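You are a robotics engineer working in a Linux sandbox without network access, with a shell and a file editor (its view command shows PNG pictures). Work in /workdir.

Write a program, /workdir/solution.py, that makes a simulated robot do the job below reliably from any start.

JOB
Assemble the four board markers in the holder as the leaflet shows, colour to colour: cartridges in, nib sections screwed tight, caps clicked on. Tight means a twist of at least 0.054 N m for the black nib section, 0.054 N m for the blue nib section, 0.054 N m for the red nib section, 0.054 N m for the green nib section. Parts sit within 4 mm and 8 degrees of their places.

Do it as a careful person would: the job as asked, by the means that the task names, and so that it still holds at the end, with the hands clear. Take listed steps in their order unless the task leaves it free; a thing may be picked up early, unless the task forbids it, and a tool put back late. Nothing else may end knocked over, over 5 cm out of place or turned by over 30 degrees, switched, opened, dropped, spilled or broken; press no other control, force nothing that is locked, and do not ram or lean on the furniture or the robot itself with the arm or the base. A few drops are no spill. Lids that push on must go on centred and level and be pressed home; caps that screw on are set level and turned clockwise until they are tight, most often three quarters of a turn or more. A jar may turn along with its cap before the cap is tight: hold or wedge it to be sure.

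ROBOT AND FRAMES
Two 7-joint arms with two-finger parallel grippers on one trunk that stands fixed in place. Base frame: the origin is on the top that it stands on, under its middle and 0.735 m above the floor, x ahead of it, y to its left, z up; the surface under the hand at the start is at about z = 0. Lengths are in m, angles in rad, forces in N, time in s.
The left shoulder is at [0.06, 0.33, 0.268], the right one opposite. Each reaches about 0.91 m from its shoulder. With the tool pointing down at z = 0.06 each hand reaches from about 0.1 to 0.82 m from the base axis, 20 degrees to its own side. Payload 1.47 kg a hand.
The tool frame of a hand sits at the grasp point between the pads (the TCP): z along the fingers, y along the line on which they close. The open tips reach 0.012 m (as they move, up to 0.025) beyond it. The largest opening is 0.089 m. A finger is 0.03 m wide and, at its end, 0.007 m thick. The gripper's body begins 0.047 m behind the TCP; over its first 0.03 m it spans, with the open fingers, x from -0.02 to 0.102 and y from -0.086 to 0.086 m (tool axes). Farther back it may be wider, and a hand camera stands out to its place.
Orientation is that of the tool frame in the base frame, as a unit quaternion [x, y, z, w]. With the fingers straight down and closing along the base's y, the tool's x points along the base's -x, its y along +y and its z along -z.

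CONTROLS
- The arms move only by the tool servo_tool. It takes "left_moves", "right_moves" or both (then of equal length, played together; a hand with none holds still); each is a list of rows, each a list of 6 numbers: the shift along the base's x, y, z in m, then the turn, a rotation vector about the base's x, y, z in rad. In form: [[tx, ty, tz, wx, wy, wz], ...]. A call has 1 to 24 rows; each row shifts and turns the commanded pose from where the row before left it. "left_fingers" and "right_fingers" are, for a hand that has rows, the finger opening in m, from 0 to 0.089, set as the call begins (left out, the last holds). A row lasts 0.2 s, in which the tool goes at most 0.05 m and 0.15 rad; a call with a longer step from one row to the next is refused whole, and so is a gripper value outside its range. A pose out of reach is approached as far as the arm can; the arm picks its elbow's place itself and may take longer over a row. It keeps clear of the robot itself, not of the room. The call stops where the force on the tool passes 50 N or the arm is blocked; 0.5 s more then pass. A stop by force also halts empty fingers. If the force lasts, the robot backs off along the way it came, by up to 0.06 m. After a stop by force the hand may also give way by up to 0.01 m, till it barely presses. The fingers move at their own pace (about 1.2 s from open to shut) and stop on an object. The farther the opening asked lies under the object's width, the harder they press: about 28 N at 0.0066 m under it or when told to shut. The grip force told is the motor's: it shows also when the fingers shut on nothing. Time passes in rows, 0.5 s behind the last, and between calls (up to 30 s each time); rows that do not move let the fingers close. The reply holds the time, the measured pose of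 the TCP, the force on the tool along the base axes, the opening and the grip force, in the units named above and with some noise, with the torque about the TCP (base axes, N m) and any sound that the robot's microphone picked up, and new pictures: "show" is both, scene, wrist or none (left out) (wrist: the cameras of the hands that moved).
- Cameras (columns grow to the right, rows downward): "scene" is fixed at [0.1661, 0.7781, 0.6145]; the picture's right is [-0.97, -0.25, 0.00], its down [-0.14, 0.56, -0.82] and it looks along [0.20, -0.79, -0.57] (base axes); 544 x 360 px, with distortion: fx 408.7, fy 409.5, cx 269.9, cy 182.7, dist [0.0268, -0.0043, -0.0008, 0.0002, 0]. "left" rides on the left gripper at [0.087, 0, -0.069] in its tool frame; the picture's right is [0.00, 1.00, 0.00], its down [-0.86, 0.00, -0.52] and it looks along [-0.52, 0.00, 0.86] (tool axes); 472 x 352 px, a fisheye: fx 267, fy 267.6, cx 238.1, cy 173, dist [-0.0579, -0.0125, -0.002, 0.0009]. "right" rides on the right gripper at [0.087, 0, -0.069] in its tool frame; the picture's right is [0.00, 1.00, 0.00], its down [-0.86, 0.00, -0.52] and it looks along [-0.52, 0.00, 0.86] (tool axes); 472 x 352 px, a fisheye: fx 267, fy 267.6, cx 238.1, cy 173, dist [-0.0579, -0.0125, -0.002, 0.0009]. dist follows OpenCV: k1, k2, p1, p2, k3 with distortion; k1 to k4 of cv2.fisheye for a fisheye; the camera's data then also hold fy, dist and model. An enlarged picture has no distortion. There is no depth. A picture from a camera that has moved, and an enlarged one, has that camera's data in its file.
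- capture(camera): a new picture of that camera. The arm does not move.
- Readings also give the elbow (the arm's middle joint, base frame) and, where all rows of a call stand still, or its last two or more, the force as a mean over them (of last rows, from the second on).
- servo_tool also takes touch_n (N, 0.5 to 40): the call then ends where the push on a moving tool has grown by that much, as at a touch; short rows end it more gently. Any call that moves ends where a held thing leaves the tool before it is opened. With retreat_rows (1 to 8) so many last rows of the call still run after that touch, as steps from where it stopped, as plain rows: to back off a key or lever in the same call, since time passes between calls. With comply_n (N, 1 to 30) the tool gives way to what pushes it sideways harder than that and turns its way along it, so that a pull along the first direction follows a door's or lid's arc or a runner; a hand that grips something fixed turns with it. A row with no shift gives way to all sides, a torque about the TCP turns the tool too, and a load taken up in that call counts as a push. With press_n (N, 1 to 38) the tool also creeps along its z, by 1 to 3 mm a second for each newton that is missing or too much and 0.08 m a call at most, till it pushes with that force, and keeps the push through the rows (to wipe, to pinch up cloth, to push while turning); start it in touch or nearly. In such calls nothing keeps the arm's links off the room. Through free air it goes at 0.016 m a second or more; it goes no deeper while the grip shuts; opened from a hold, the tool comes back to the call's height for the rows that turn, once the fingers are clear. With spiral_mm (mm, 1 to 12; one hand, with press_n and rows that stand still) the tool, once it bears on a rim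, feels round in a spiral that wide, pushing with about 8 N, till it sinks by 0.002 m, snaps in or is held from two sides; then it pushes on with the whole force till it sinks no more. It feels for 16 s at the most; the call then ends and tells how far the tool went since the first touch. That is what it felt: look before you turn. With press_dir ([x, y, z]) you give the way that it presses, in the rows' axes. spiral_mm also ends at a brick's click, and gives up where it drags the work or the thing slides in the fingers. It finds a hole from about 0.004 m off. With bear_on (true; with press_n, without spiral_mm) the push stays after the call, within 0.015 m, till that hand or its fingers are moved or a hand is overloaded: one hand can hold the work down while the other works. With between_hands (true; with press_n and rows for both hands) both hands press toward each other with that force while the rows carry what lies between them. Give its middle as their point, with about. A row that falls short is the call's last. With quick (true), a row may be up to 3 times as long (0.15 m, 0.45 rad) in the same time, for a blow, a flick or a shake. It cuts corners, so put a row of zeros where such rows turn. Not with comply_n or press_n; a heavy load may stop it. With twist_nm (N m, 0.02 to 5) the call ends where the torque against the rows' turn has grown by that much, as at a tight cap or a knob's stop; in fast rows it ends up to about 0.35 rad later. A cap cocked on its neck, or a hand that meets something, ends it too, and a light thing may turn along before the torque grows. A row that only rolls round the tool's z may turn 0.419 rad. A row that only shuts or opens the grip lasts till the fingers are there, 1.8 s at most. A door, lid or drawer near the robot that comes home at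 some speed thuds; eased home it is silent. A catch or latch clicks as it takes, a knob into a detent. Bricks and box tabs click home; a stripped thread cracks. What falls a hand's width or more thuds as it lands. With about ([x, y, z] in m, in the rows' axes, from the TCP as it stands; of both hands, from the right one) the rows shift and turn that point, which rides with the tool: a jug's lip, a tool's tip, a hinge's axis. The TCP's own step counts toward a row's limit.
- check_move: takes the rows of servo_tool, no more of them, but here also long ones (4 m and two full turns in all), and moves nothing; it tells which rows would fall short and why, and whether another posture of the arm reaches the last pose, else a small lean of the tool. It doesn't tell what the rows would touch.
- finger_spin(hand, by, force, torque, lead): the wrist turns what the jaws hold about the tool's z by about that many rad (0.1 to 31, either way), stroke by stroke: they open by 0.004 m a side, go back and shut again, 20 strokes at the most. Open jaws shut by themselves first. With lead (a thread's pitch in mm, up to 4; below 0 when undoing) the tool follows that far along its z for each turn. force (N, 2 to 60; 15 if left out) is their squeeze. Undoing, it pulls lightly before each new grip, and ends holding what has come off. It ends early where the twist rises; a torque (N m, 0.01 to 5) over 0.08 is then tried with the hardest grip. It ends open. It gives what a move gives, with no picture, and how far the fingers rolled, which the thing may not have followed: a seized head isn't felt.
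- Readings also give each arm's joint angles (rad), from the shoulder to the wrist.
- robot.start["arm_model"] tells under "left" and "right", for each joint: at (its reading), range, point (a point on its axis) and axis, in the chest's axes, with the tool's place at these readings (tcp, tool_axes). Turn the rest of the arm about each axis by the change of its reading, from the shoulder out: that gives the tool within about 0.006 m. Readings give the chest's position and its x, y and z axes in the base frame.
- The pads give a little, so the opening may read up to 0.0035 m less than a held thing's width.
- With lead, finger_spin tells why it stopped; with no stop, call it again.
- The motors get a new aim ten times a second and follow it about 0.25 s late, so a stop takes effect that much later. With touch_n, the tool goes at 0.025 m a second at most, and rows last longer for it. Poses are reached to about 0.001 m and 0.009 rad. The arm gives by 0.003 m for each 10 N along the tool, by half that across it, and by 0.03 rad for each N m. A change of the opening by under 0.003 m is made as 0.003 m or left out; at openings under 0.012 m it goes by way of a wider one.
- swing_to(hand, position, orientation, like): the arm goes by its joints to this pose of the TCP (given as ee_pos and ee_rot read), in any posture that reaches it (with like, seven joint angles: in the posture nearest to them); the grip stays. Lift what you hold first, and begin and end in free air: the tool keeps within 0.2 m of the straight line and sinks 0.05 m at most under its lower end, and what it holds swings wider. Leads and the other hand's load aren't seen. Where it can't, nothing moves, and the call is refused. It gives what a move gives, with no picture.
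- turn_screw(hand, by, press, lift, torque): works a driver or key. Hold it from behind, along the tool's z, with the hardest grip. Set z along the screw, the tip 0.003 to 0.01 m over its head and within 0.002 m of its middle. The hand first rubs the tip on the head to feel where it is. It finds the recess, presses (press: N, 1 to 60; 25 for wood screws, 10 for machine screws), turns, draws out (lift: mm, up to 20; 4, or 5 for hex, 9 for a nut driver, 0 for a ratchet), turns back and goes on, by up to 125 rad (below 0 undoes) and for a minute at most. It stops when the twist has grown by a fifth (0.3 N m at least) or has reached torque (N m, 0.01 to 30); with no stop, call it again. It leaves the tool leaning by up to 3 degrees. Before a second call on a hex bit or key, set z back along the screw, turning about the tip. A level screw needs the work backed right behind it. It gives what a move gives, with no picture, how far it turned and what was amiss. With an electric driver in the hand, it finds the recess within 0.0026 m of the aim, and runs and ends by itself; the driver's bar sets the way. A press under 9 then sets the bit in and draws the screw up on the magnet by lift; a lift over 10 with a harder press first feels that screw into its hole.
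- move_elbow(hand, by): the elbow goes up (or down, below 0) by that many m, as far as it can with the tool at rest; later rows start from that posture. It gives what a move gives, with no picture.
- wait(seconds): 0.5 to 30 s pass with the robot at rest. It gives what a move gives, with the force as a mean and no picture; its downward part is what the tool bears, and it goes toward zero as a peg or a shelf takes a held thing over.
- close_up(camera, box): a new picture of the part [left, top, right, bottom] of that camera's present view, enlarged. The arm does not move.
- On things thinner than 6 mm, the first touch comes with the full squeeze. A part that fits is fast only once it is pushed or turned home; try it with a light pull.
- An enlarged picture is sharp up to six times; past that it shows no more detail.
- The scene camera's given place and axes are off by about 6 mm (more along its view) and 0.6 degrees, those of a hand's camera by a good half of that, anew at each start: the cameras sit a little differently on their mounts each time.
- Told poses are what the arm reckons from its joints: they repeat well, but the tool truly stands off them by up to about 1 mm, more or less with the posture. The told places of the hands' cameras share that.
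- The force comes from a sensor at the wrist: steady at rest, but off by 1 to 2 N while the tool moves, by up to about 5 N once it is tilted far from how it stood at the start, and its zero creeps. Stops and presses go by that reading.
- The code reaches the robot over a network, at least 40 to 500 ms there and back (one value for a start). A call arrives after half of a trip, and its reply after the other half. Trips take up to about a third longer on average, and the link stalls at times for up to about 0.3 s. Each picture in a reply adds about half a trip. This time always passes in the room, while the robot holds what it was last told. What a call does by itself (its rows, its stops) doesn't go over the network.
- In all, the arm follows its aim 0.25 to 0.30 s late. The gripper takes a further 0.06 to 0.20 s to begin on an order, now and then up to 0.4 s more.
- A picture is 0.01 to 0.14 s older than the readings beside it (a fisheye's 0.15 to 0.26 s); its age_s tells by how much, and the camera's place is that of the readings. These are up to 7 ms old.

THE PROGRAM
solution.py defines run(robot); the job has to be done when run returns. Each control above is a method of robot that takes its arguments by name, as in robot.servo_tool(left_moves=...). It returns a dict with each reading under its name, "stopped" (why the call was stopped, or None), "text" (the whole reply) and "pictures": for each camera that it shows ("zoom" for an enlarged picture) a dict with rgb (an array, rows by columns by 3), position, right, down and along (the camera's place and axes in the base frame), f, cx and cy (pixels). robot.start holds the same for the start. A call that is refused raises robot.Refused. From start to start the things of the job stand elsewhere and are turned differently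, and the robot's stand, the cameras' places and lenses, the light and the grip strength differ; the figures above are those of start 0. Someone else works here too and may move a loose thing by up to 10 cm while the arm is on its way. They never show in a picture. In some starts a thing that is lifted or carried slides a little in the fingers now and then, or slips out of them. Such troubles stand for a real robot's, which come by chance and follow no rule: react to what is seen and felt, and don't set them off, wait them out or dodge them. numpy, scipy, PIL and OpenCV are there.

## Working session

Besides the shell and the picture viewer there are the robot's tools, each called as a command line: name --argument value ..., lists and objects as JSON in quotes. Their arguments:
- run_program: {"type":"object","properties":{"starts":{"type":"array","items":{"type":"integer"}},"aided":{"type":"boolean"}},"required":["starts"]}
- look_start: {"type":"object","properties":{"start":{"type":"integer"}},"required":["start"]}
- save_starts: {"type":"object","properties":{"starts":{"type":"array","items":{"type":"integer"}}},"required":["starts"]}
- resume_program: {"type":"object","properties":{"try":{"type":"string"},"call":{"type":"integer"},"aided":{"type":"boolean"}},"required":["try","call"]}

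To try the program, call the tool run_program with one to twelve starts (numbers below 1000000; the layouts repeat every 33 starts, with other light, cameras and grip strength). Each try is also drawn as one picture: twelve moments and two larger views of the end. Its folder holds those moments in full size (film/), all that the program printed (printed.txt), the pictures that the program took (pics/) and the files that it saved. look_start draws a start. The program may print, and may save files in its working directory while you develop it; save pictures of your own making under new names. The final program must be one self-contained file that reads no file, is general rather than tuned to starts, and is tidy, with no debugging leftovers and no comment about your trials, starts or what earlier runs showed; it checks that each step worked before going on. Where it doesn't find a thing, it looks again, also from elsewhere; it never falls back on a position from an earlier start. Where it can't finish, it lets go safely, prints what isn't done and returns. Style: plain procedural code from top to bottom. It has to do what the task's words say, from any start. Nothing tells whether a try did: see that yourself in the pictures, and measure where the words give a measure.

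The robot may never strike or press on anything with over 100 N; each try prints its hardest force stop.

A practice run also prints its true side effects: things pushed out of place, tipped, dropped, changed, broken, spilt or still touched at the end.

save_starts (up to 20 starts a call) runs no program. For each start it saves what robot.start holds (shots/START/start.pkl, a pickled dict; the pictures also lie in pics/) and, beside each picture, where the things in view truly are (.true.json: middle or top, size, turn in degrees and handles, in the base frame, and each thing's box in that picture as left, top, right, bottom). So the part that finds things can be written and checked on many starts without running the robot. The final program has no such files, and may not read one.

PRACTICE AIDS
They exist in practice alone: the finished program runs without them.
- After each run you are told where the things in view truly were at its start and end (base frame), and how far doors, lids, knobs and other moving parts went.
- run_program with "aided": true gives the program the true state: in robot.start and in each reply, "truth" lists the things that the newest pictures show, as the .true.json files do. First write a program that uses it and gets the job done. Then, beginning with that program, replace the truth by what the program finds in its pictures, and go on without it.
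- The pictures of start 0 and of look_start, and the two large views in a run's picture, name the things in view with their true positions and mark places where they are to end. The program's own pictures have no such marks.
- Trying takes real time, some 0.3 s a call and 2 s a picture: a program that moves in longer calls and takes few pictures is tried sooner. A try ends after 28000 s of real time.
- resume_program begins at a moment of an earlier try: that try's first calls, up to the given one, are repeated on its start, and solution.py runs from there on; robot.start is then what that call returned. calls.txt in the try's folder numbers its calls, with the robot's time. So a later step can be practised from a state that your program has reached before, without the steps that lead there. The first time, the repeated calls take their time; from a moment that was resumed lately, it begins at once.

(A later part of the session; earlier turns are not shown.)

```bash
cd /workdir && wc -l src/*.py && cat src/00_head.py src/10_kin.py src/20_shapes.py
```

```text
   20 src/00_head.py
  126 src/10_kin.py
  241 src/20_shapes.py
  137 src/30_motion.py
   72 src/40_look.py
  216 src/45_fit.py
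  172 src/50_find.py
  126 src/55_search.py
  209 src/60_plan.py
  274 src/70_handle.py
  163 src/80_top.py
   58 src/90_job.py
 1814 total
"""Assembles four refillable board markers in their holder.

One arm works at a time while the other is parked. Everything is found with the hand cameras, which are first
calibrated on their own fingers. Lengths are in m, angles in rad, forces in N, all in the base frame.
"""
import itertools

import cv2
import numpy as np
from scipy import ndimage
from scipy.spatial.transform import Rotation

HANDS = ('left', 'right')
OTHER = {'left': 'right', 'right': 'left'}
COLOURS = ('black', 'blue', 'red', 'green')
KINDS = ('barrel', 'cartridge', 'nib', 'cap')
UP = np.array([0.0, 0.0, 1.0])

# What is known of the robot and the scene; run() fills it.
world = {}
# ---------------------------------------------------------------- geometry and arm kinematics
SHOULDER = {'left': np.array([0.06, 0.33, 0.268]), 'right': np.array([0.06, -0.33, 0.268])}
SIGN = {'left': np.array([-1, 1, -1, 1, -1, 1, -1.0]), 'right': np.ones(7)}
Q_LO = np.array([-3.0, -1.9, -3.0, 0.5, -3.0, -1.3, -2.9])
Q_HI = np.array([3.0, 1.9, 3.0, 3.1, 3.0, 3.0, 2.9])
PARKED = {'left': np.array([-0.9, -0.7, 0, 2.0, 0, 1.84, 0]), 'right': np.array([0, -0.7, 0, 2.0, 0, 1.84, 0])}
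UPPER = np.array([0.0525, 0, 0.293])
FORE = np.array([-0.0775, 0, 0.3425])
WRIST = np.array([-0.076, 0, 0.247])
TOOL0 = np.diag([-1.0, -1.0, 1.0])


def unit(v):
    v = np.asarray(v, float)
    return v / np.maximum(np.linalg.norm(v, axis=-1, keepdims=True), 1e-12)


def heading(azimuth):
    return np.array([np.cos(azimuth), np.sin(azimuth), 0.0])


def frame(z, x):
    """Axes (as columns) with the given z, and x as near as it can be to the given one."""
    z = unit(z)
    y = np.cross(z, x)
    y = unit(y if np.linalg.norm(y) > 1e-6 else np.cross(z, np.roll(x, 1)))
    return np.column_stack([np.cross(y, z), y, z])


def turn_about(axis, a):
    """Rotation matrices by the angles a about the axis 0, 1 or 2."""
    a = np.asarray(a, float)
    i, j = (axis + 1) % 3, (axis + 2) % 3
    m = np.zeros(a.shape + (3, 3))
    m[..., axis, axis] = 1
    m[..., i, i] = m[..., j, j] = np.cos(a)
    m[..., j, i] = np.sin(a)
    m[..., i, j] = -np.sin(a)
    return m


def turn_between(a, b):
    """The shortest rotation that takes the direction a to b."""
    axis = np.cross(a, b)
    return Rotation.from_rotvec(unit(axis) * np.arctan2(np.linalg.norm(axis), np.dot(a, b))).as_matrix()


def angle_between(a, b):
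    return np.arccos(np.clip((unit(a) * unit(b)).sum(-1), -1, 1))


def forward(hand, q):
    """Elbow, wrist, tool pose and joint axes for the postures q (n by 7)."""
    q = np.atleast_2d(q) * SIGN[hand]
    links = [turn_about(2, q[:, 0])]
    for i in range(1, 7):
        links.append(links[-1] @ turn_about(2 - i % 2, q[:, i]))
    elbow = SHOULDER[hand] + links[2] @ UPPER
    wrist = elbow + links[3] @ FORE
    return dict(elbow=elbow, forearm=elbow + links[3] @ (FORE * [1, 0, 0.25]), wrist=wrist,
                p=wrist + links[5] @ WRIST, R=links[6] @ TOOL0,
                axes=np.stack([m[:, :, 2 - i % 2] * SIGN[hand][i] for i, m in enumerate(links)], 1))


def inverse(hand, p, R):
    """Postures within the joints' ranges that reach the pose, for a range of angles of the last joint."""
    q7 = np.linspace(-2.8, 2.8, 81)
    r6 = R @ TOOL0 @ turn_about(2, -q7)
    w = p - r6 @ WRIST - SHOULDER[hand]
    la, lb = np.linalg.norm(UPPER), np.linalg.norm(FORE)
    c = ((w * w).sum(1) - la * la - lb * lb) / (2 * la * lb)
    q4 = np.arccos(np.clip(c, -1, 1)) + np.arctan2(UPPER[0], UPPER[2]) - np.arctan2(FORE[0], FORE[2])
    r4 = turn_about(1, q4)
    v = unit(UPPER + r4 @ FORE)
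    side = np.cross([0, 1.0, 0], v)
    n, y6 = unit(w), r6[:, :, 1]
    ny = (n * y6).sum(1)
    e1 = y6 - n * ny[:, None]
    k = -(r4[:, :, 2] * v).sum(1) * ny / ((r4[:, :, 2] * side).sum(1) * np.linalg.norm(e1, axis=1) + 1e-12)
    ok = (np.abs(c) < 1) & (np.abs(k) < 1)
    q7, r6, q4, r4, v, side, n, e1, k = (a[ok] for a in (q7, r6, q4, r4, v, side, n, unit(e1), k))
    found = []
    for s in (1, -1):
        e = k[:, None] * e1 + s * np.sqrt(1 - k * k)[:, None] * np.cross(n, e1)
        r3 = np.stack([n, e, np.cross(n, e)], 2) @ np.stack([v, side, np.cross(v, side)], 1)
        m = np.swapaxes(r3 @ r4, 1, 2) @ r6
        q5 = np.arctan2(-m[:, 0, 1], m[:, 1, 1])
        q6 = np.arctan2(-m[:, 2, 0], m[:, 2, 2])
        for t in (1, -1):
            q1 = np.arctan2(t * r3[:, 1, 2], t * r3[:, 0, 2])
            q2 = t * np.arccos(np.clip(r3[:, 2, 2], -1, 1))
            q3 = np.arctan2(t * r3[:, 2, 1], -t * r3[:, 2, 0])
            found.append(np.stack([q1, q2, q3, q4, q5, q6, q7], 1))
    q = np.concatenate(found) * SIGN[hand]
    return q[in_range(q)]


def in_range(q):
    return ((q > Q_LO) & (q < Q_HI)).all(-1)


def slide(hand, q, shift):
    """The postures that a straight shift of the tool leads through from each of q, and whether it gets there."""
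    start = forward(hand, q)
    count = int(np.linalg.norm(shift) / 0.02) + 1
    way = []
    for i in range(1, count + 1):
        goal = start['p'] + np.asarray(shift) * i / count
        for _ in range(2):
            f = forward(hand, q)
            pivots = np.stack([np.broadcast_to(SHOULDER[hand], goal.shape)] * 3
                              + [f['elbow'], f['wrist'], f['wrist'], f['p']], 1)
            jacobian = np.concatenate([np.cross(f['axes'], f['p'][:, None] - pivots), f['axes']], 2)
            error = np.c_[goal - f['p'], 0.5 * np.cross(f['R'], start['R'], axis=1).sum(2)]
            normal = np.swapaxes(jacobian, 1, 2) @ jacobian + 1e-3 * np.eye(6)
            q = q + (jacobian @ np.linalg.solve(normal, error[:, :, None]))[:, :, 0]
        way.append(q)
    arrived = np.linalg.norm(forward(hand, q)['p'] - goal, axis=1) < 0.0005
    return np.array(way), arrived & in_range(np.array(way)).all(0)


def strain(hand, q):
    """How awkward the postures are: near a joint's limit, elbow low, or links twisted."""
    margin = np.minimum(q - Q_LO, Q_HI - q)
    return (4 * (np.maximum(0, 0.6 - margin) ** 2).sum(1) + 3 * (0.57 - forward(hand, q)['elbow'][:, 2])
            + 0.25 * np.abs(q[:, 2]) + 0.1 * np.abs(q[:, 4]))
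# ---------------------------------------------------------------- shapes and clearance
NIB_POINT = [('side', 0.019, 0.028, 0.0084, 0.0084, 2), ('side', 0.028, 0.037, 0.0084, 0.0044, 3),
             ('side', 0.038, 0.042, 0.0027, 0.0027, 1), ('side', 0.042, 0.046, 0.0027, 0.001, 1), ('head', 0.046, 0.001)]

# A part's pose is the middle of its lower end ('base') and the direction from there to its upper end ('axis').
# body: cylinders (from, to, radius) along the axis.
# edges, held, seated: its edges as they show when it is loose and, where that differs, held or in the holder. They go
#     by their look: it has its 'colour' inside them, it is 'pale' there, or there is just some 'contrast'. An edge is
#     ('side', from, to, radius there, radius there, number of probes) or (what, place, radius) of its 'foot', its
#     'head', the 'band' where its colour ends or the 'dot' in its head.
# rest, dip: the height of its base and the slope of its axis when it lies.
# hue: the length of its coloured stretch. spot: the place where that is looked for. grip: the stretch of the axis that the pads hold.
# seat: the height of its base over the holder's foot when it is let go. entry: how far above that it first meets
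#     what it goes into or onto. home: how far below that it ends.
SHAPES = {
    'barrel': dict(body=[(0, 0.093, 0.0098)],
                   edges=dict(colour=[('side', 0.026, 0.044, 0.0098, 0.0098, 4), ('band', 0.060, 0.0096)],
                              pale=[('side', 0.062, 0.085, 0.0098, 0.0098, 4), ('head', 0.093, 0.0084),
                                    ('dot', 0.0925, 0.0064)]),
                   held=dict(colour=[('band', 0.060, 0.0096)], pale=[('head', 0.093, 0.0084), ('dot', 0.0925, 0.0064)],
                             contrast=[('side', 0.002, 0.044, 0.0098, 0.0098, 6)] + [('foot', 0, 0.0098)] * 2),
                   seated=dict(colour=[('side', 0.026, 0.044, 0.0098, 0.0098, 4), ('band', 0.060, 0.0096)],
                               pale=[('dot', 0.0925, 0.0064)],
                               contrast=[('side', 0.062, 0.085, 0.0098, 0.0098, 3), ('head', 0.093, 0.0084)]),
                   rest=0.0098, dip=0, hue=0.06, spot=0.036, grip=(0.052, 0.085), seat=0.006, entry=0.026, home=0),
    'cartridge': dict(body=[(0, 0.103, 0.0058)],
                      edges=dict(colour=[('side', 0.025, 0.08, 0.0058, 0.0058, 6), ('band', 0.081, 0.0058)],
                                 pale=[('side', 0.084, 0.103, 0.0058, 0.0058, 2), ('head', 0.103, 0.0058),
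                                       ('dot', 0.103, 0.0027)]),
                      held=dict(colour=[('band', 0.081, 0.0058)],
                                contrast=[('side', 0.002, 0.075, 0.0058, 0.0058, 6), ('head', 0.103, 0.0058)]
                                + [('foot', 0, 0.0058)] * 2),
                      seated=dict(pale=[('dot', 0.103, 0.0027)]),
                      rest=0.0058, dip=0, hue=0.081, spot=0.062, grip=(0.069, 0.103), seat=0.035, entry=0.064, home=0.025),
    'nib': dict(body=[(0, 0.0182, 0.0098), (0.0182, 0.031, 0.0083), (0.031, 0.046, 0.005)],
                edges=dict(colour=[('side', 0, 0.0182, 0.0098, 0.0098, 4), ('foot', 0, 0.0098)] + NIB_POINT),
                held=dict(contrast=[('foot', 0, 0.0097), ('head', 0.046, 0.001)] + NIB_POINT),
                rest=0.0122, dip=0.14, hue=0.038, spot=0.014, grip=(0.001, 0.018), seat=0.097, entry=0.016, home=0.006),
    'cap': dict(body=[(0, 0.038, 0.0108)],
                edges=dict(colour=[('side', 0, 0.036, 0.0108, 0.0101, 8), ('foot', 0, 0.0108), ('head', 0.0375, 0.0096)]),
                held=dict(contrast=[('side', 0, 0.036, 0.0108, 0.0101, 3), ('dot', 0, 0.0088)]
                          + [('foot', 0, 0.0108), ('head', 0.0375, 0.0096)] * 2),
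                rest=0.0108, dip=0.02, hue=0.038, spot=0.019, grip=(0.002, 0.036), seat=0.111, entry=0.026, home=0.002),
}
HOLDER_HALF = np.array([0.105, 0.032, 0.016])
HOLE_PLACES = (-0.075, -0.025, 0.025, 0.075)
TAG_PLACE = -0.022
BOARD_HALF = np.array([0.17, 0.26, 0.004])
BOARD_TOP = 0.008
RACK_PLACE = 0.12
RACK_SLOTS = np.array([-0.2, -0.15, -0.1, -0.05, 0.05, 0.1, 0.15, 0.2])
RACK_HALF = np.array([0.018, 0.097, 0.008])
LEAFLET_LEAN = 0.53
FULLY_OPEN = 0.089
FAR = 0.03
TALLEST = 0.16
NIB_SHOULDER = 0.0182
THREAD_PITCH = 0.002
CAMERA_PLACE = np.array([0.0866, 0, -0.0696])
CAMERA_AXES = np.array([[0, -0.856, -0.517], [1, 0, 0], [0, -0.517, 0.856]])
# The edges of a finger that its camera sees against the table, counted from the tip of its inner face.
FINGER_EDGES = np.array([[[15, 2, -1.4], [15, 7.3, -1.4]], [[15, 7.3, -1.4], [15, 7.3, -17.4]],
                         [[15, 7.8, -19], [15, 10.3, -19]], [[15, 10.8, -20.4], [15, 10.8, -31.4]],
                         [[-12, 0, -1.6], [12, 0, -1.6]], [[-14.3, 0, -31.4], [-14.3, 0, -4.4]]]) / 1000


def length_of(kind):
    return SHAPES[kind]['body'][-1][1]


def radius_of(kind):
    return SHAPES[kind]['body'][0][2]


def is_long(kind):
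    return length_of(kind) > 0.05


def is_upright(part):
    return abs(part['axis'][2]) > 0.7


def middle_of(part):
    return part['base'] + part['axis'] * length_of(part['kind']) / 2


def fingertip(opening):
    """How far the finger tips reach beyond the TCP."""
    return np.interp(opening, [0.02, 0.03, 0.04, 0.06, 0.089], [0.0255, 0.0251, 0.0243, 0.0212, 0.012])


def gripper_balls(opening):
    """The gripper and the last link as rows of (x, y, z, radius) in the tool frame."""
    tip, inner = fingertip(opening), opening / 2
    knuckle = min(inner + 0.032, 0.068)
    side = [(x, inner + y, tip, 0) for x in np.linspace(-0.015, 0.015, 7) for y in (0, 0.0065)]
    side += [(x, inner + 0.0033, tip - 0.005, 0.0035) for x in np.linspace(-0.012, 0.012, 5)]
    side += [(x, inner + 0.007, tip - z, 0.0075) for x in (-0.009, 0, 0.009) for z in (0.015, 0.025, 0.035)]
    side += [(0, inner + 0.014, tip - 0.05, 0.017), (0, knuckle, tip - 0.067, 0.02), (0, knuckle - 0.012, -0.065, 0.023),
             (0, 0.028, -0.066, 0.026), (0, 0.022, -0.095, 0.035)]
    middle = [(0, 0, -0.066, 0.026), (0, 0, -0.13, 0.054), (0, 0, -0.18, 0.056), (0, 0, -0.24, 0.06),
              (-0.038, 0, -0.086, 0.027), (-0.038, 0, -0.103, 0.027),
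              (0.087, 0, -0.077, 0.03), (0.06, 0, -0.1, 0.022)]
    side = np.array(side)
    return np.vstack([side, side * [1, -1, 1, 1], middle])


def part_balls(part):
    """A part as rows of (x, y, z, radius), in the frame that its pose is given in."""
    return np.array([[*(part['base'] + part['axis'] * s), r] for a, b, r in SHAPES[part['kind']]['body']
                     for s in np.linspace(a + min(r, b - a) / 2, b - min(r, b - a) / 2, int((b - a) / 0.01) + 1)])


def in_base_frame(load, p, R):
    """A held part's pose for a pose of the tool."""
    return dict(load, base=p + R @ load['base'], axis=R @ load['axis'])


def box(middle, axes, half):
    return np.array(middle, float), axes, np.array(half, float), 0.0, False


def rod(a, b, radius, round_ends):
    a, b = np.array(a, float), np.array(b, float)
    core = 0.0 if round_ends else radius
    half = np.array([core, core, np.linalg.norm(b - a) / 2])
    return (a + b) / 2, frame(b - a, [1, 0, 0]), half, radius - core, not round_ends


def part_solids(part):
    return [rod(part['base'] + part['axis'] * a, part['base'] + part['axis'] * b, r, False)
            for a, b, r in SHAPES[part['kind']]['body']]


def holder_solid():
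    holder = world['holder']
    return box(holder['top'] - UP * HOLDER_HALF[2], holder['axes'], HOLDER_HALF)


def room_solids():
    """Table, window and wall and, placed by the racks, the board, the leaflets behind it and the work beside it."""
    solids = [box(middle, np.eye(3), [2, 2, 2]) for middle in ([0, 0, -2], [2.68, 0, 0], [0, -2.47, 0])]
    if 'board' not in world:
        return solids + [box([0.85, 0, 0], np.eye(3), [0.4, 2, 0.27])]
    middle, axes = world['board']
    lean = turn_about(1, LEAFLET_LEAN)
    for place, turn, half in (([0, 0, 0.004], np.eye(3), BOARD_HALF),
                              ([RACK_PLACE, 0.125, 0.016], np.eye(3), RACK_HALF),
                              ([RACK_PLACE, -0.125, 0.016], np.eye(3), RACK_HALF),
                              ([0.14, -0.62, 0] + lean @ [0.1, 0, 0.11], lean, [0.1, 0.29, 0.2]),
                              ([0, -0.582, 0.004], np.eye(3), [0.17, 0.3, 0.004]),
                              ([0.05, -0.608, 0], np.eye(3), [0.14, 0.3, 0.045]),
                              ([0.05, -0.66, 0], np.eye(3), [0.24, 0.3, 0.08]),
                              ([-0.14, -0.59, 0], np.eye(3), [0.05, 0.3, 0.08])):
        solids.append(box(middle + axes @ place, axes @ turn, half))
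    foot, axes = world['leaflet']
    return solids + [box(foot + axes @ lean @ [0.098, 0, 0.11], axes @ lean, [0.1, 0.213, 0.2])]


def robot_solids(hand, other_posture=None):
    """The robot's stand and the arm that is not this hand's, which is parked unless told otherwise."""
    other = OTHER[hand]
    f = forward(other, PARKED[other] if other_posture is None else other_posture)
    f = {name: value[0] for name, value in f.items()}
    z = f['R'][:, 2]
    solids = [rod(SHOULDER[h] * [1, 1, 0] + UP * low, SHOULDER[h] * [1, 1, 0] + UP * high, radius, False)
              for h in HANDS for low, high, radius in ((0, 0.17, 0.064), (0.17, 0.33, 0.07))]
    return solids + [rod([0, 0, 0], [0, 0, 0.09], 0.05, False), box([-0.015, 0, 0.105], np.eye(3), [0.08, 0.05, 0.02]),
                     rod([-0.02, 0, 0.12], [-0.16, 0, 0.62], 0.04, True), rod([-0.14, 0, 0.65], [-0.12, 0, 0.8], 0.09, True),
                     rod(SHOULDER[other], f['elbow'], 0.1, True), rod(f['elbow'], f['wrist'], 0.11, True),
                     rod(f['p'] - 0.04 * z, f['p'] - 0.22 * z, 0.12, True)]


def thing_solids(without=None):
    """The holder and the parts, as far as their places are known."""
    solids = [holder_solid()] if 'holder' in world else []
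    return solids + [solid for name, part in world['parts'].items() if name != without for solid in part_solids(part)]


def air_solids(hand):
    """What a travelling arm keeps clear of: it stays above all loose things, wherever they may be by now."""
    return room_solids() + robot_solids(hand) + [box([0.5, 0, 0], np.eye(3), [0.6, 2, TALLEST])]


def gap_to(solids, centres, radii):
    """The least distance, up to FAR, from each set of balls (the last but one axis of centres) to the solids."""
    flat = centres.reshape(-1, 3)
    r = np.broadcast_to(radii, centres.shape[:-1]).ravel()
    gap = np.full(len(flat), FAR)
    low, high = flat.T - r - FAR, flat.T + r + FAR
    lowest, highest = low.min(1), high.max(1)
    for middle, axes, half, rounding, is_cylinder in solids:
        extent = np.abs(axes) @ half + rounding
        if (lowest > middle + extent).any() or (highest < middle - extent).any():
            continue
        near = np.flatnonzero(((low < (middle + extent)[:, None]) & (high > (middle - extent)[:, None])).all(0))
        if len(near):
            d = (flat[near] - middle) @ axes
            if is_cylinder:
                d[:, 0], d[:, 1] = np.hypot(d[:, 0], d[:, 1]), 0
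            d = np.abs(d) - half
            distance = np.linalg.norm(np.maximum(d, 0), axis=1) + np.minimum(d.max(1), 0)
            gap[near] = np.minimum(gap[near], distance - rounding - r[near])
    return gap.reshape(centres.shape[:-1]).min(-1)


def placed(balls, p, R):
    """The centres of balls that ride with the tool, for one or many of its poses."""
    return balls[:, :3] @ np.swapaxes(R, -1, -2) + p[..., None, :]


def arm_gap(hand, q, balls, solids):
    """The clearance of the arm and of what rides with its tool, from the solids and from the arm itself."""
    f = forward(hand, q)
    tool = placed(balls, f['p'], f['R'])
    along = np.linspace(0, 1, 5)[:, None]
    arm = np.concatenate([f['elbow'][:, None], f['forearm'][:, None] * (1 - along) + f['wrist'][:, None] * along], 1)
    gap = np.minimum(gap_to(solids, tool, balls[:, 3]), gap_to(solids, arm, [0.085, 0.08, 0.065, 0.065, 0.07, 0.08]))
    upper = SHOULDER[hand] * (1 - along) + f['elbow'][:, None] * along
    big = balls[:, 3] > 0.015
    front = big & (balls[:, 2] > -0.12)
    for own, radius, which in ((upper, 0.07, big), (arm[:, 1:5], 0.055, front)):
        apart = np.linalg.norm(tool[:, which, None] - own[:, None], axis=3) - balls[which, 3, None] - radius
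        gap = np.minimum(gap, apart.min((1, 2)))
    return gap


def crowding(hand, q, balls):
    """A cost for postures that come near the robot itself, which keeps wide margins of its own."""
    wider = [(*solid[:3], solid[3] + 0.03, solid[4]) for solid in robot_solids(hand)]
    return 30 * np.maximum(0, 0.02 - arm_gap(hand, q, balls, wider))


def barred(hand, q):
    """Which of the postures are much like one that the arm has failed to get to or to come down from."""
    def landmarks(postures):
        f = forward(hand, postures)
        return np.stack([f['elbow'], f['wrist'], f['p'], f['p'] + f['R'] @ CAMERA_PLACE], 1)

    apart = np.linalg.norm(landmarks(q)[:, None] - landmarks(np.reshape(world['barred'][hand], (-1, 7))), axis=3)
    return (apart.max(2) < 0.06).any(1)
```

```bash
cd /workdir && cat src/30_motion.py src/40_look.py
```

```text
# ---------------------------------------------------------------- moving
def command(name, **arguments):
    world['reading'] = getattr(world['robot'], name)(**arguments)
    world['heard'] += ''.join(line for line in world['reading']['text'].splitlines() if 'heard' in line)
    return world['reading']


def reading(hand, name):
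    return np.array(world['reading'][hand + '_' + name], float)


def tool_pose(hand):
    return reading(hand, 'ee_pos'), Rotation.from_quat(reading(hand, 'ee_rot')).as_matrix()


def servo(hand, shift=(0, 0, 0), turn=(0, 0, 0), step=0.02, turn_step=0.1, rows=1, opening=None, **options):
    """Moves the tool straight in even rows, and tells why it was stopped, if it was."""
    count = int(max(rows, np.ceil(np.linalg.norm(shift) / step), np.ceil(np.linalg.norm(turn) / turn_step)))
    row = (np.r_[shift, turn] / count).tolist()
    if opening is not None:
        options[hand + '_fingers'] = float(opening)
    for done in range(0, count, 24):
        stopped = command('servo_tool', **{hand + '_moves': [row] * min(24, count - done)}, **options)['stopped']
        if stopped:
            return stopped
    return None


def servo_to(hand, p, R, **options):
    here, axes = tool_pose(hand)
    return servo(hand, p - here, Rotation.from_matrix(R @ axes.T).as_rotvec(), **options)


def settle_at(hand, p, R):
    """Brings the tool to a pose nearby, and tells whether it got there."""
    for _ in range(3):
        servo_to(hand, p, R)
        if np.linalg.norm(tool_pose(hand)[0] - p) < 0.0007:
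            break
    here, axes = tool_pose(hand)
    return np.linalg.norm(here - p) < 0.003 and np.abs(axes - R).max() < 0.04


def set_fingers(hand, opening):
    servo(hand, opening=opening)


def tool_balls(hand):
    """The gripper as it is now, with what it holds."""
    balls, load = gripper_balls(reading(hand, 'grip_width')), world['held'][hand]
    return np.vstack([balls, part_balls(load)]) if load else balls


def upward(R):
    """The steepest way up between the pads, per unit of height."""
    along_pads = UP - R[..., 1] * R[..., 2:, 1]
    return along_pads / along_pads[..., 2:]


def way_up(balls, p, R):
    """The shift that takes the balls above all loose things."""
    return upward(R) * max(TALLEST + 0.015 - (placed(balls, p, R)[:, 2] - balls[:, 3]).min(), 0.001)


def rise_clear(hand):
    """Lifts the tool straight up, above all loose things."""
    return not servo(hand, way_up(tool_balls(hand), *tool_pose(hand)))


def way_is_free(hand, corners, balls, solids, margin):
    """Whether the straight joint moves between the corners keep the margin, or what their two ends have of it."""
    at_ends = arm_gap(hand, corners[[0, -1]], balls, solids) - 0.003
    for step in (0.25, 0.03):
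        q = np.vstack([np.linspace(a, b, int(np.abs(b - a).max() / step) + 2) for a, b in zip(corners, corners[1:])])
        away = np.linalg.norm(q[:, None] - corners[[0, -1]], axis=2)
        needed = np.minimum(margin, (at_ends + 0.03 * away).min(1))
        if not (in_range(corners[1:]).all() and (arm_gap(hand, q, balls, solids) >= needed).all()):
            return False
    return True


def free_ways(hand, start, goal, balls, solids):
    """Yields free ways as lists of corner postures, the shorter ones first."""
    if way_is_free(hand, np.array([start, goal]), balls, solids, 0.015):
        yield [start, goal]
    for spread in (0.15, 0.3, 0.5, 0.8, 1.1):
        share = np.sort(world['chance'].uniform(0, 1, (120, 2, 1)), 1)
        aside = world['chance'].normal(0, spread, (120, 1, 7)) + world['chance'].normal(0, spread / 3, (120, 2, 7))
        ways = np.concatenate([np.tile(start, (120, 1, 1)), start + share * (goal - start) + aside,
                               np.tile(goal, (120, 1, 1))], 1)
        tools = forward(hand, ways.reshape(-1, 7))['p'].reshape(120, 4, 3)
        length = (np.linalg.norm(np.diff(ways, axis=1), axis=2) + 4 * np.linalg.norm(np.diff(tools, axis=1), axis=2)).sum(1)
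        for way in ways[np.argsort(length)]:
            if way_is_free(hand, way, balls, solids, 0.015):
                yield list(way)


def swing_along(hand, way):
    """Follows a way in swings that are short enough to keep to it, and that tip a load only a little each."""
    for a, b in zip(way, way[1:]):
        up = forward(hand, np.linspace(a, b, 9))['R'][:, 2]
        tipping = angle_between(up[:-1], up[1:]).max() * 8 if world['held'][hand] else 0
        for q in np.linspace(a, b, int(max(np.abs(b - a).max() / 1.2, tipping / 0.5)) + 2)[1:]:
            f = forward(hand, q)
            stopped = command('swing_to', hand=hand, position=f['p'][0].tolist(), like=q.tolist(),
                              orientation=Rotation.from_matrix(f['R'][0]).as_quat().tolist())['stopped']
            if stopped:
                return False
    return True


def travel(hand, goal, solids=()):
    """Takes the arm through free air to a posture, and tells whether it got there. One that it can't get to is barred."""
    balls, solids = tool_balls(hand), air_solids(hand) + list(solids)
    for attempt in range(3):
        ways = free_ways(hand, reading(hand, 'joint angles'), goal, balls, solids)
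        way = next(itertools.islice(ways, attempt, None), None)
        if way is None:
            break
        try:
            return swing_along(hand, way)
        except world['robot'].Refused:
            continue
    world['barred'][hand].append(goal)
    return False


def park(hand):
    """Takes an arm out of the way, minding the other one where it really is."""
    if np.abs(reading(hand, 'joint angles') - PARKED[hand]).max() < 0.25:
        return True
    return travel(hand, PARKED[hand], robot_solids(hand, reading(OTHER[hand], 'joint angles')))


def go_to(hand, posture):
    """Takes an arm to a posture, once the other one is parked."""
    return park(OTHER[hand]) and travel(hand, posture)
# ---------------------------------------------------------------- taking pictures
def read_lens(hand):
    """The hand camera's data, with its place in the tool frame."""
    picture = world['robot'].start['pictures'][hand]
    return dict(eye=CAMERA_PLACE, axes=CAMERA_AXES, dist=picture['dist'], size=np.array(picture['rgb'].shape[1::-1]),
                f=np.array([picture['f'], picture['fy']]), centre=np.array([picture['cx'], picture['cy']]))


def close_up(hand, point, radius, masked=True):
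    """An enlarged picture of the ball round a point, taken at rest, as a view: the picture with its camera's place."""
    lens = world['lens'][hand]
    command('wait', seconds=0.6)
    p, R = tool_pose(hand)
    ray = ((point - p) @ R - lens['eye']) @ lens['axes']
    off = angle_between(ray, [0, 0, 1])
    pixel = lens['centre'] + lens['f'] * unit(ray[:2]) * off * (1 + lens['dist'] @ off ** np.array([2, 4, 6, 8]))
    half = np.clip(lens['f'][0] * np.arctan2(radius, np.linalg.norm(ray)), 38, 150)
    pixel = np.clip(pixel, half, lens['size'] - half)
    reply = world['robot'].close_up(camera=hand, box=np.r_[pixel - half, pixel + half].round().astype(int).tolist())
    picture = reply['pictures']['zoom']
    return add_layers(dict(rgb=picture['rgb'], f=picture['f'], centre=np.array([picture['cx'], picture['cy']]),
                           eye=p + R @ lens['eye'], axes=R @ lens['axes'], hand=hand, p=p, R=R, masked=masked,
                           opening=reading(hand, 'grip_width')))


def viewpoints(hand, point, distance, count, below_middle=-0.25):
    """Postures from which the camera sees the point, from directions as unlike as can be.

    The point lies by the given angle below the picture's middle; unless told otherwise, clear of the fingers.
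    """
    lens = world['lens'][hand]
    sight = frame(CAMERA_AXES @ [0, np.sin(below_middle), np.cos(below_middle)], [1, 0, 0])
    solids, balls = air_solids(hand), tool_balls(hand)
    stand, things = robot_solids(hand), room_solids() + thing_solids()
    near = reading(hand, 'joint angles')
    options = []
    for slant, azimuth in itertools.product((0.25, 0.5), np.arange(12) * np.pi / 6):
        back = np.cos(slant) * UP + np.sin(slant) * heading(azimuth)
        line = point + np.linspace(0.03, distance, 40)[:, None] * back
        if gap_to(stand, line, 0.0) < 0.01:
            continue
        rolls = [frame(-back, heading(roll)) @ sight.T for roll in np.arange(6) * np.pi / 3]
        q = np.vstack([inverse(hand, point + distance * back - R @ lens['eye'], R) for R in rolls])
        cost = strain(hand, q) + 0.15 * np.linalg.norm(q - near, axis=1)
        best = np.argsort(cost)[:60:4]
        if len(best):
            q, cost = q[best], cost[best]
            fine = (arm_gap(hand, q, balls, solids) > 0.015) & (cost < 2.5) & ~barred(hand, q)
            cost = cost + 2 * crowding(hand, q, balls) + 10 * (gap_to(things, line, 0.0) < 0.012)
            if fine.any():
                options.append((back, q[fine][cost[fine].argmin()], cost[fine].min()))
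    if len(options) < count:
        return []
    backs, costs = np.array([o[0] for o in options]), np.array([o[2] for o in options])
    sets = np.array(list(itertools.combinations(range(len(options)), count)))
    apart = angle_between(backs[:, None], backs)[sets[:, :, None], sets[:, None]] + 9 * np.eye(count)
    return [options[i][1] for i in sets[np.argmax(apart.min((1, 2)) - 0.1 * costs[sets].mean(1))]]


def look_round(point, distance=0.47, radius=0.18):
    """Views of the table round a point from three sides."""
    for hand in HANDS:
        postures = viewpoints(hand, point, distance, 3)
        if postures:
            views = []
            while postures:
                here = reading(hand, 'joint angles')
                postures.sort(key=lambda q: -np.abs(q - here).max())
                if go_to(hand, postures.pop()):
                    views.append(close_up(hand, point, radius))
            return views
    return []
```

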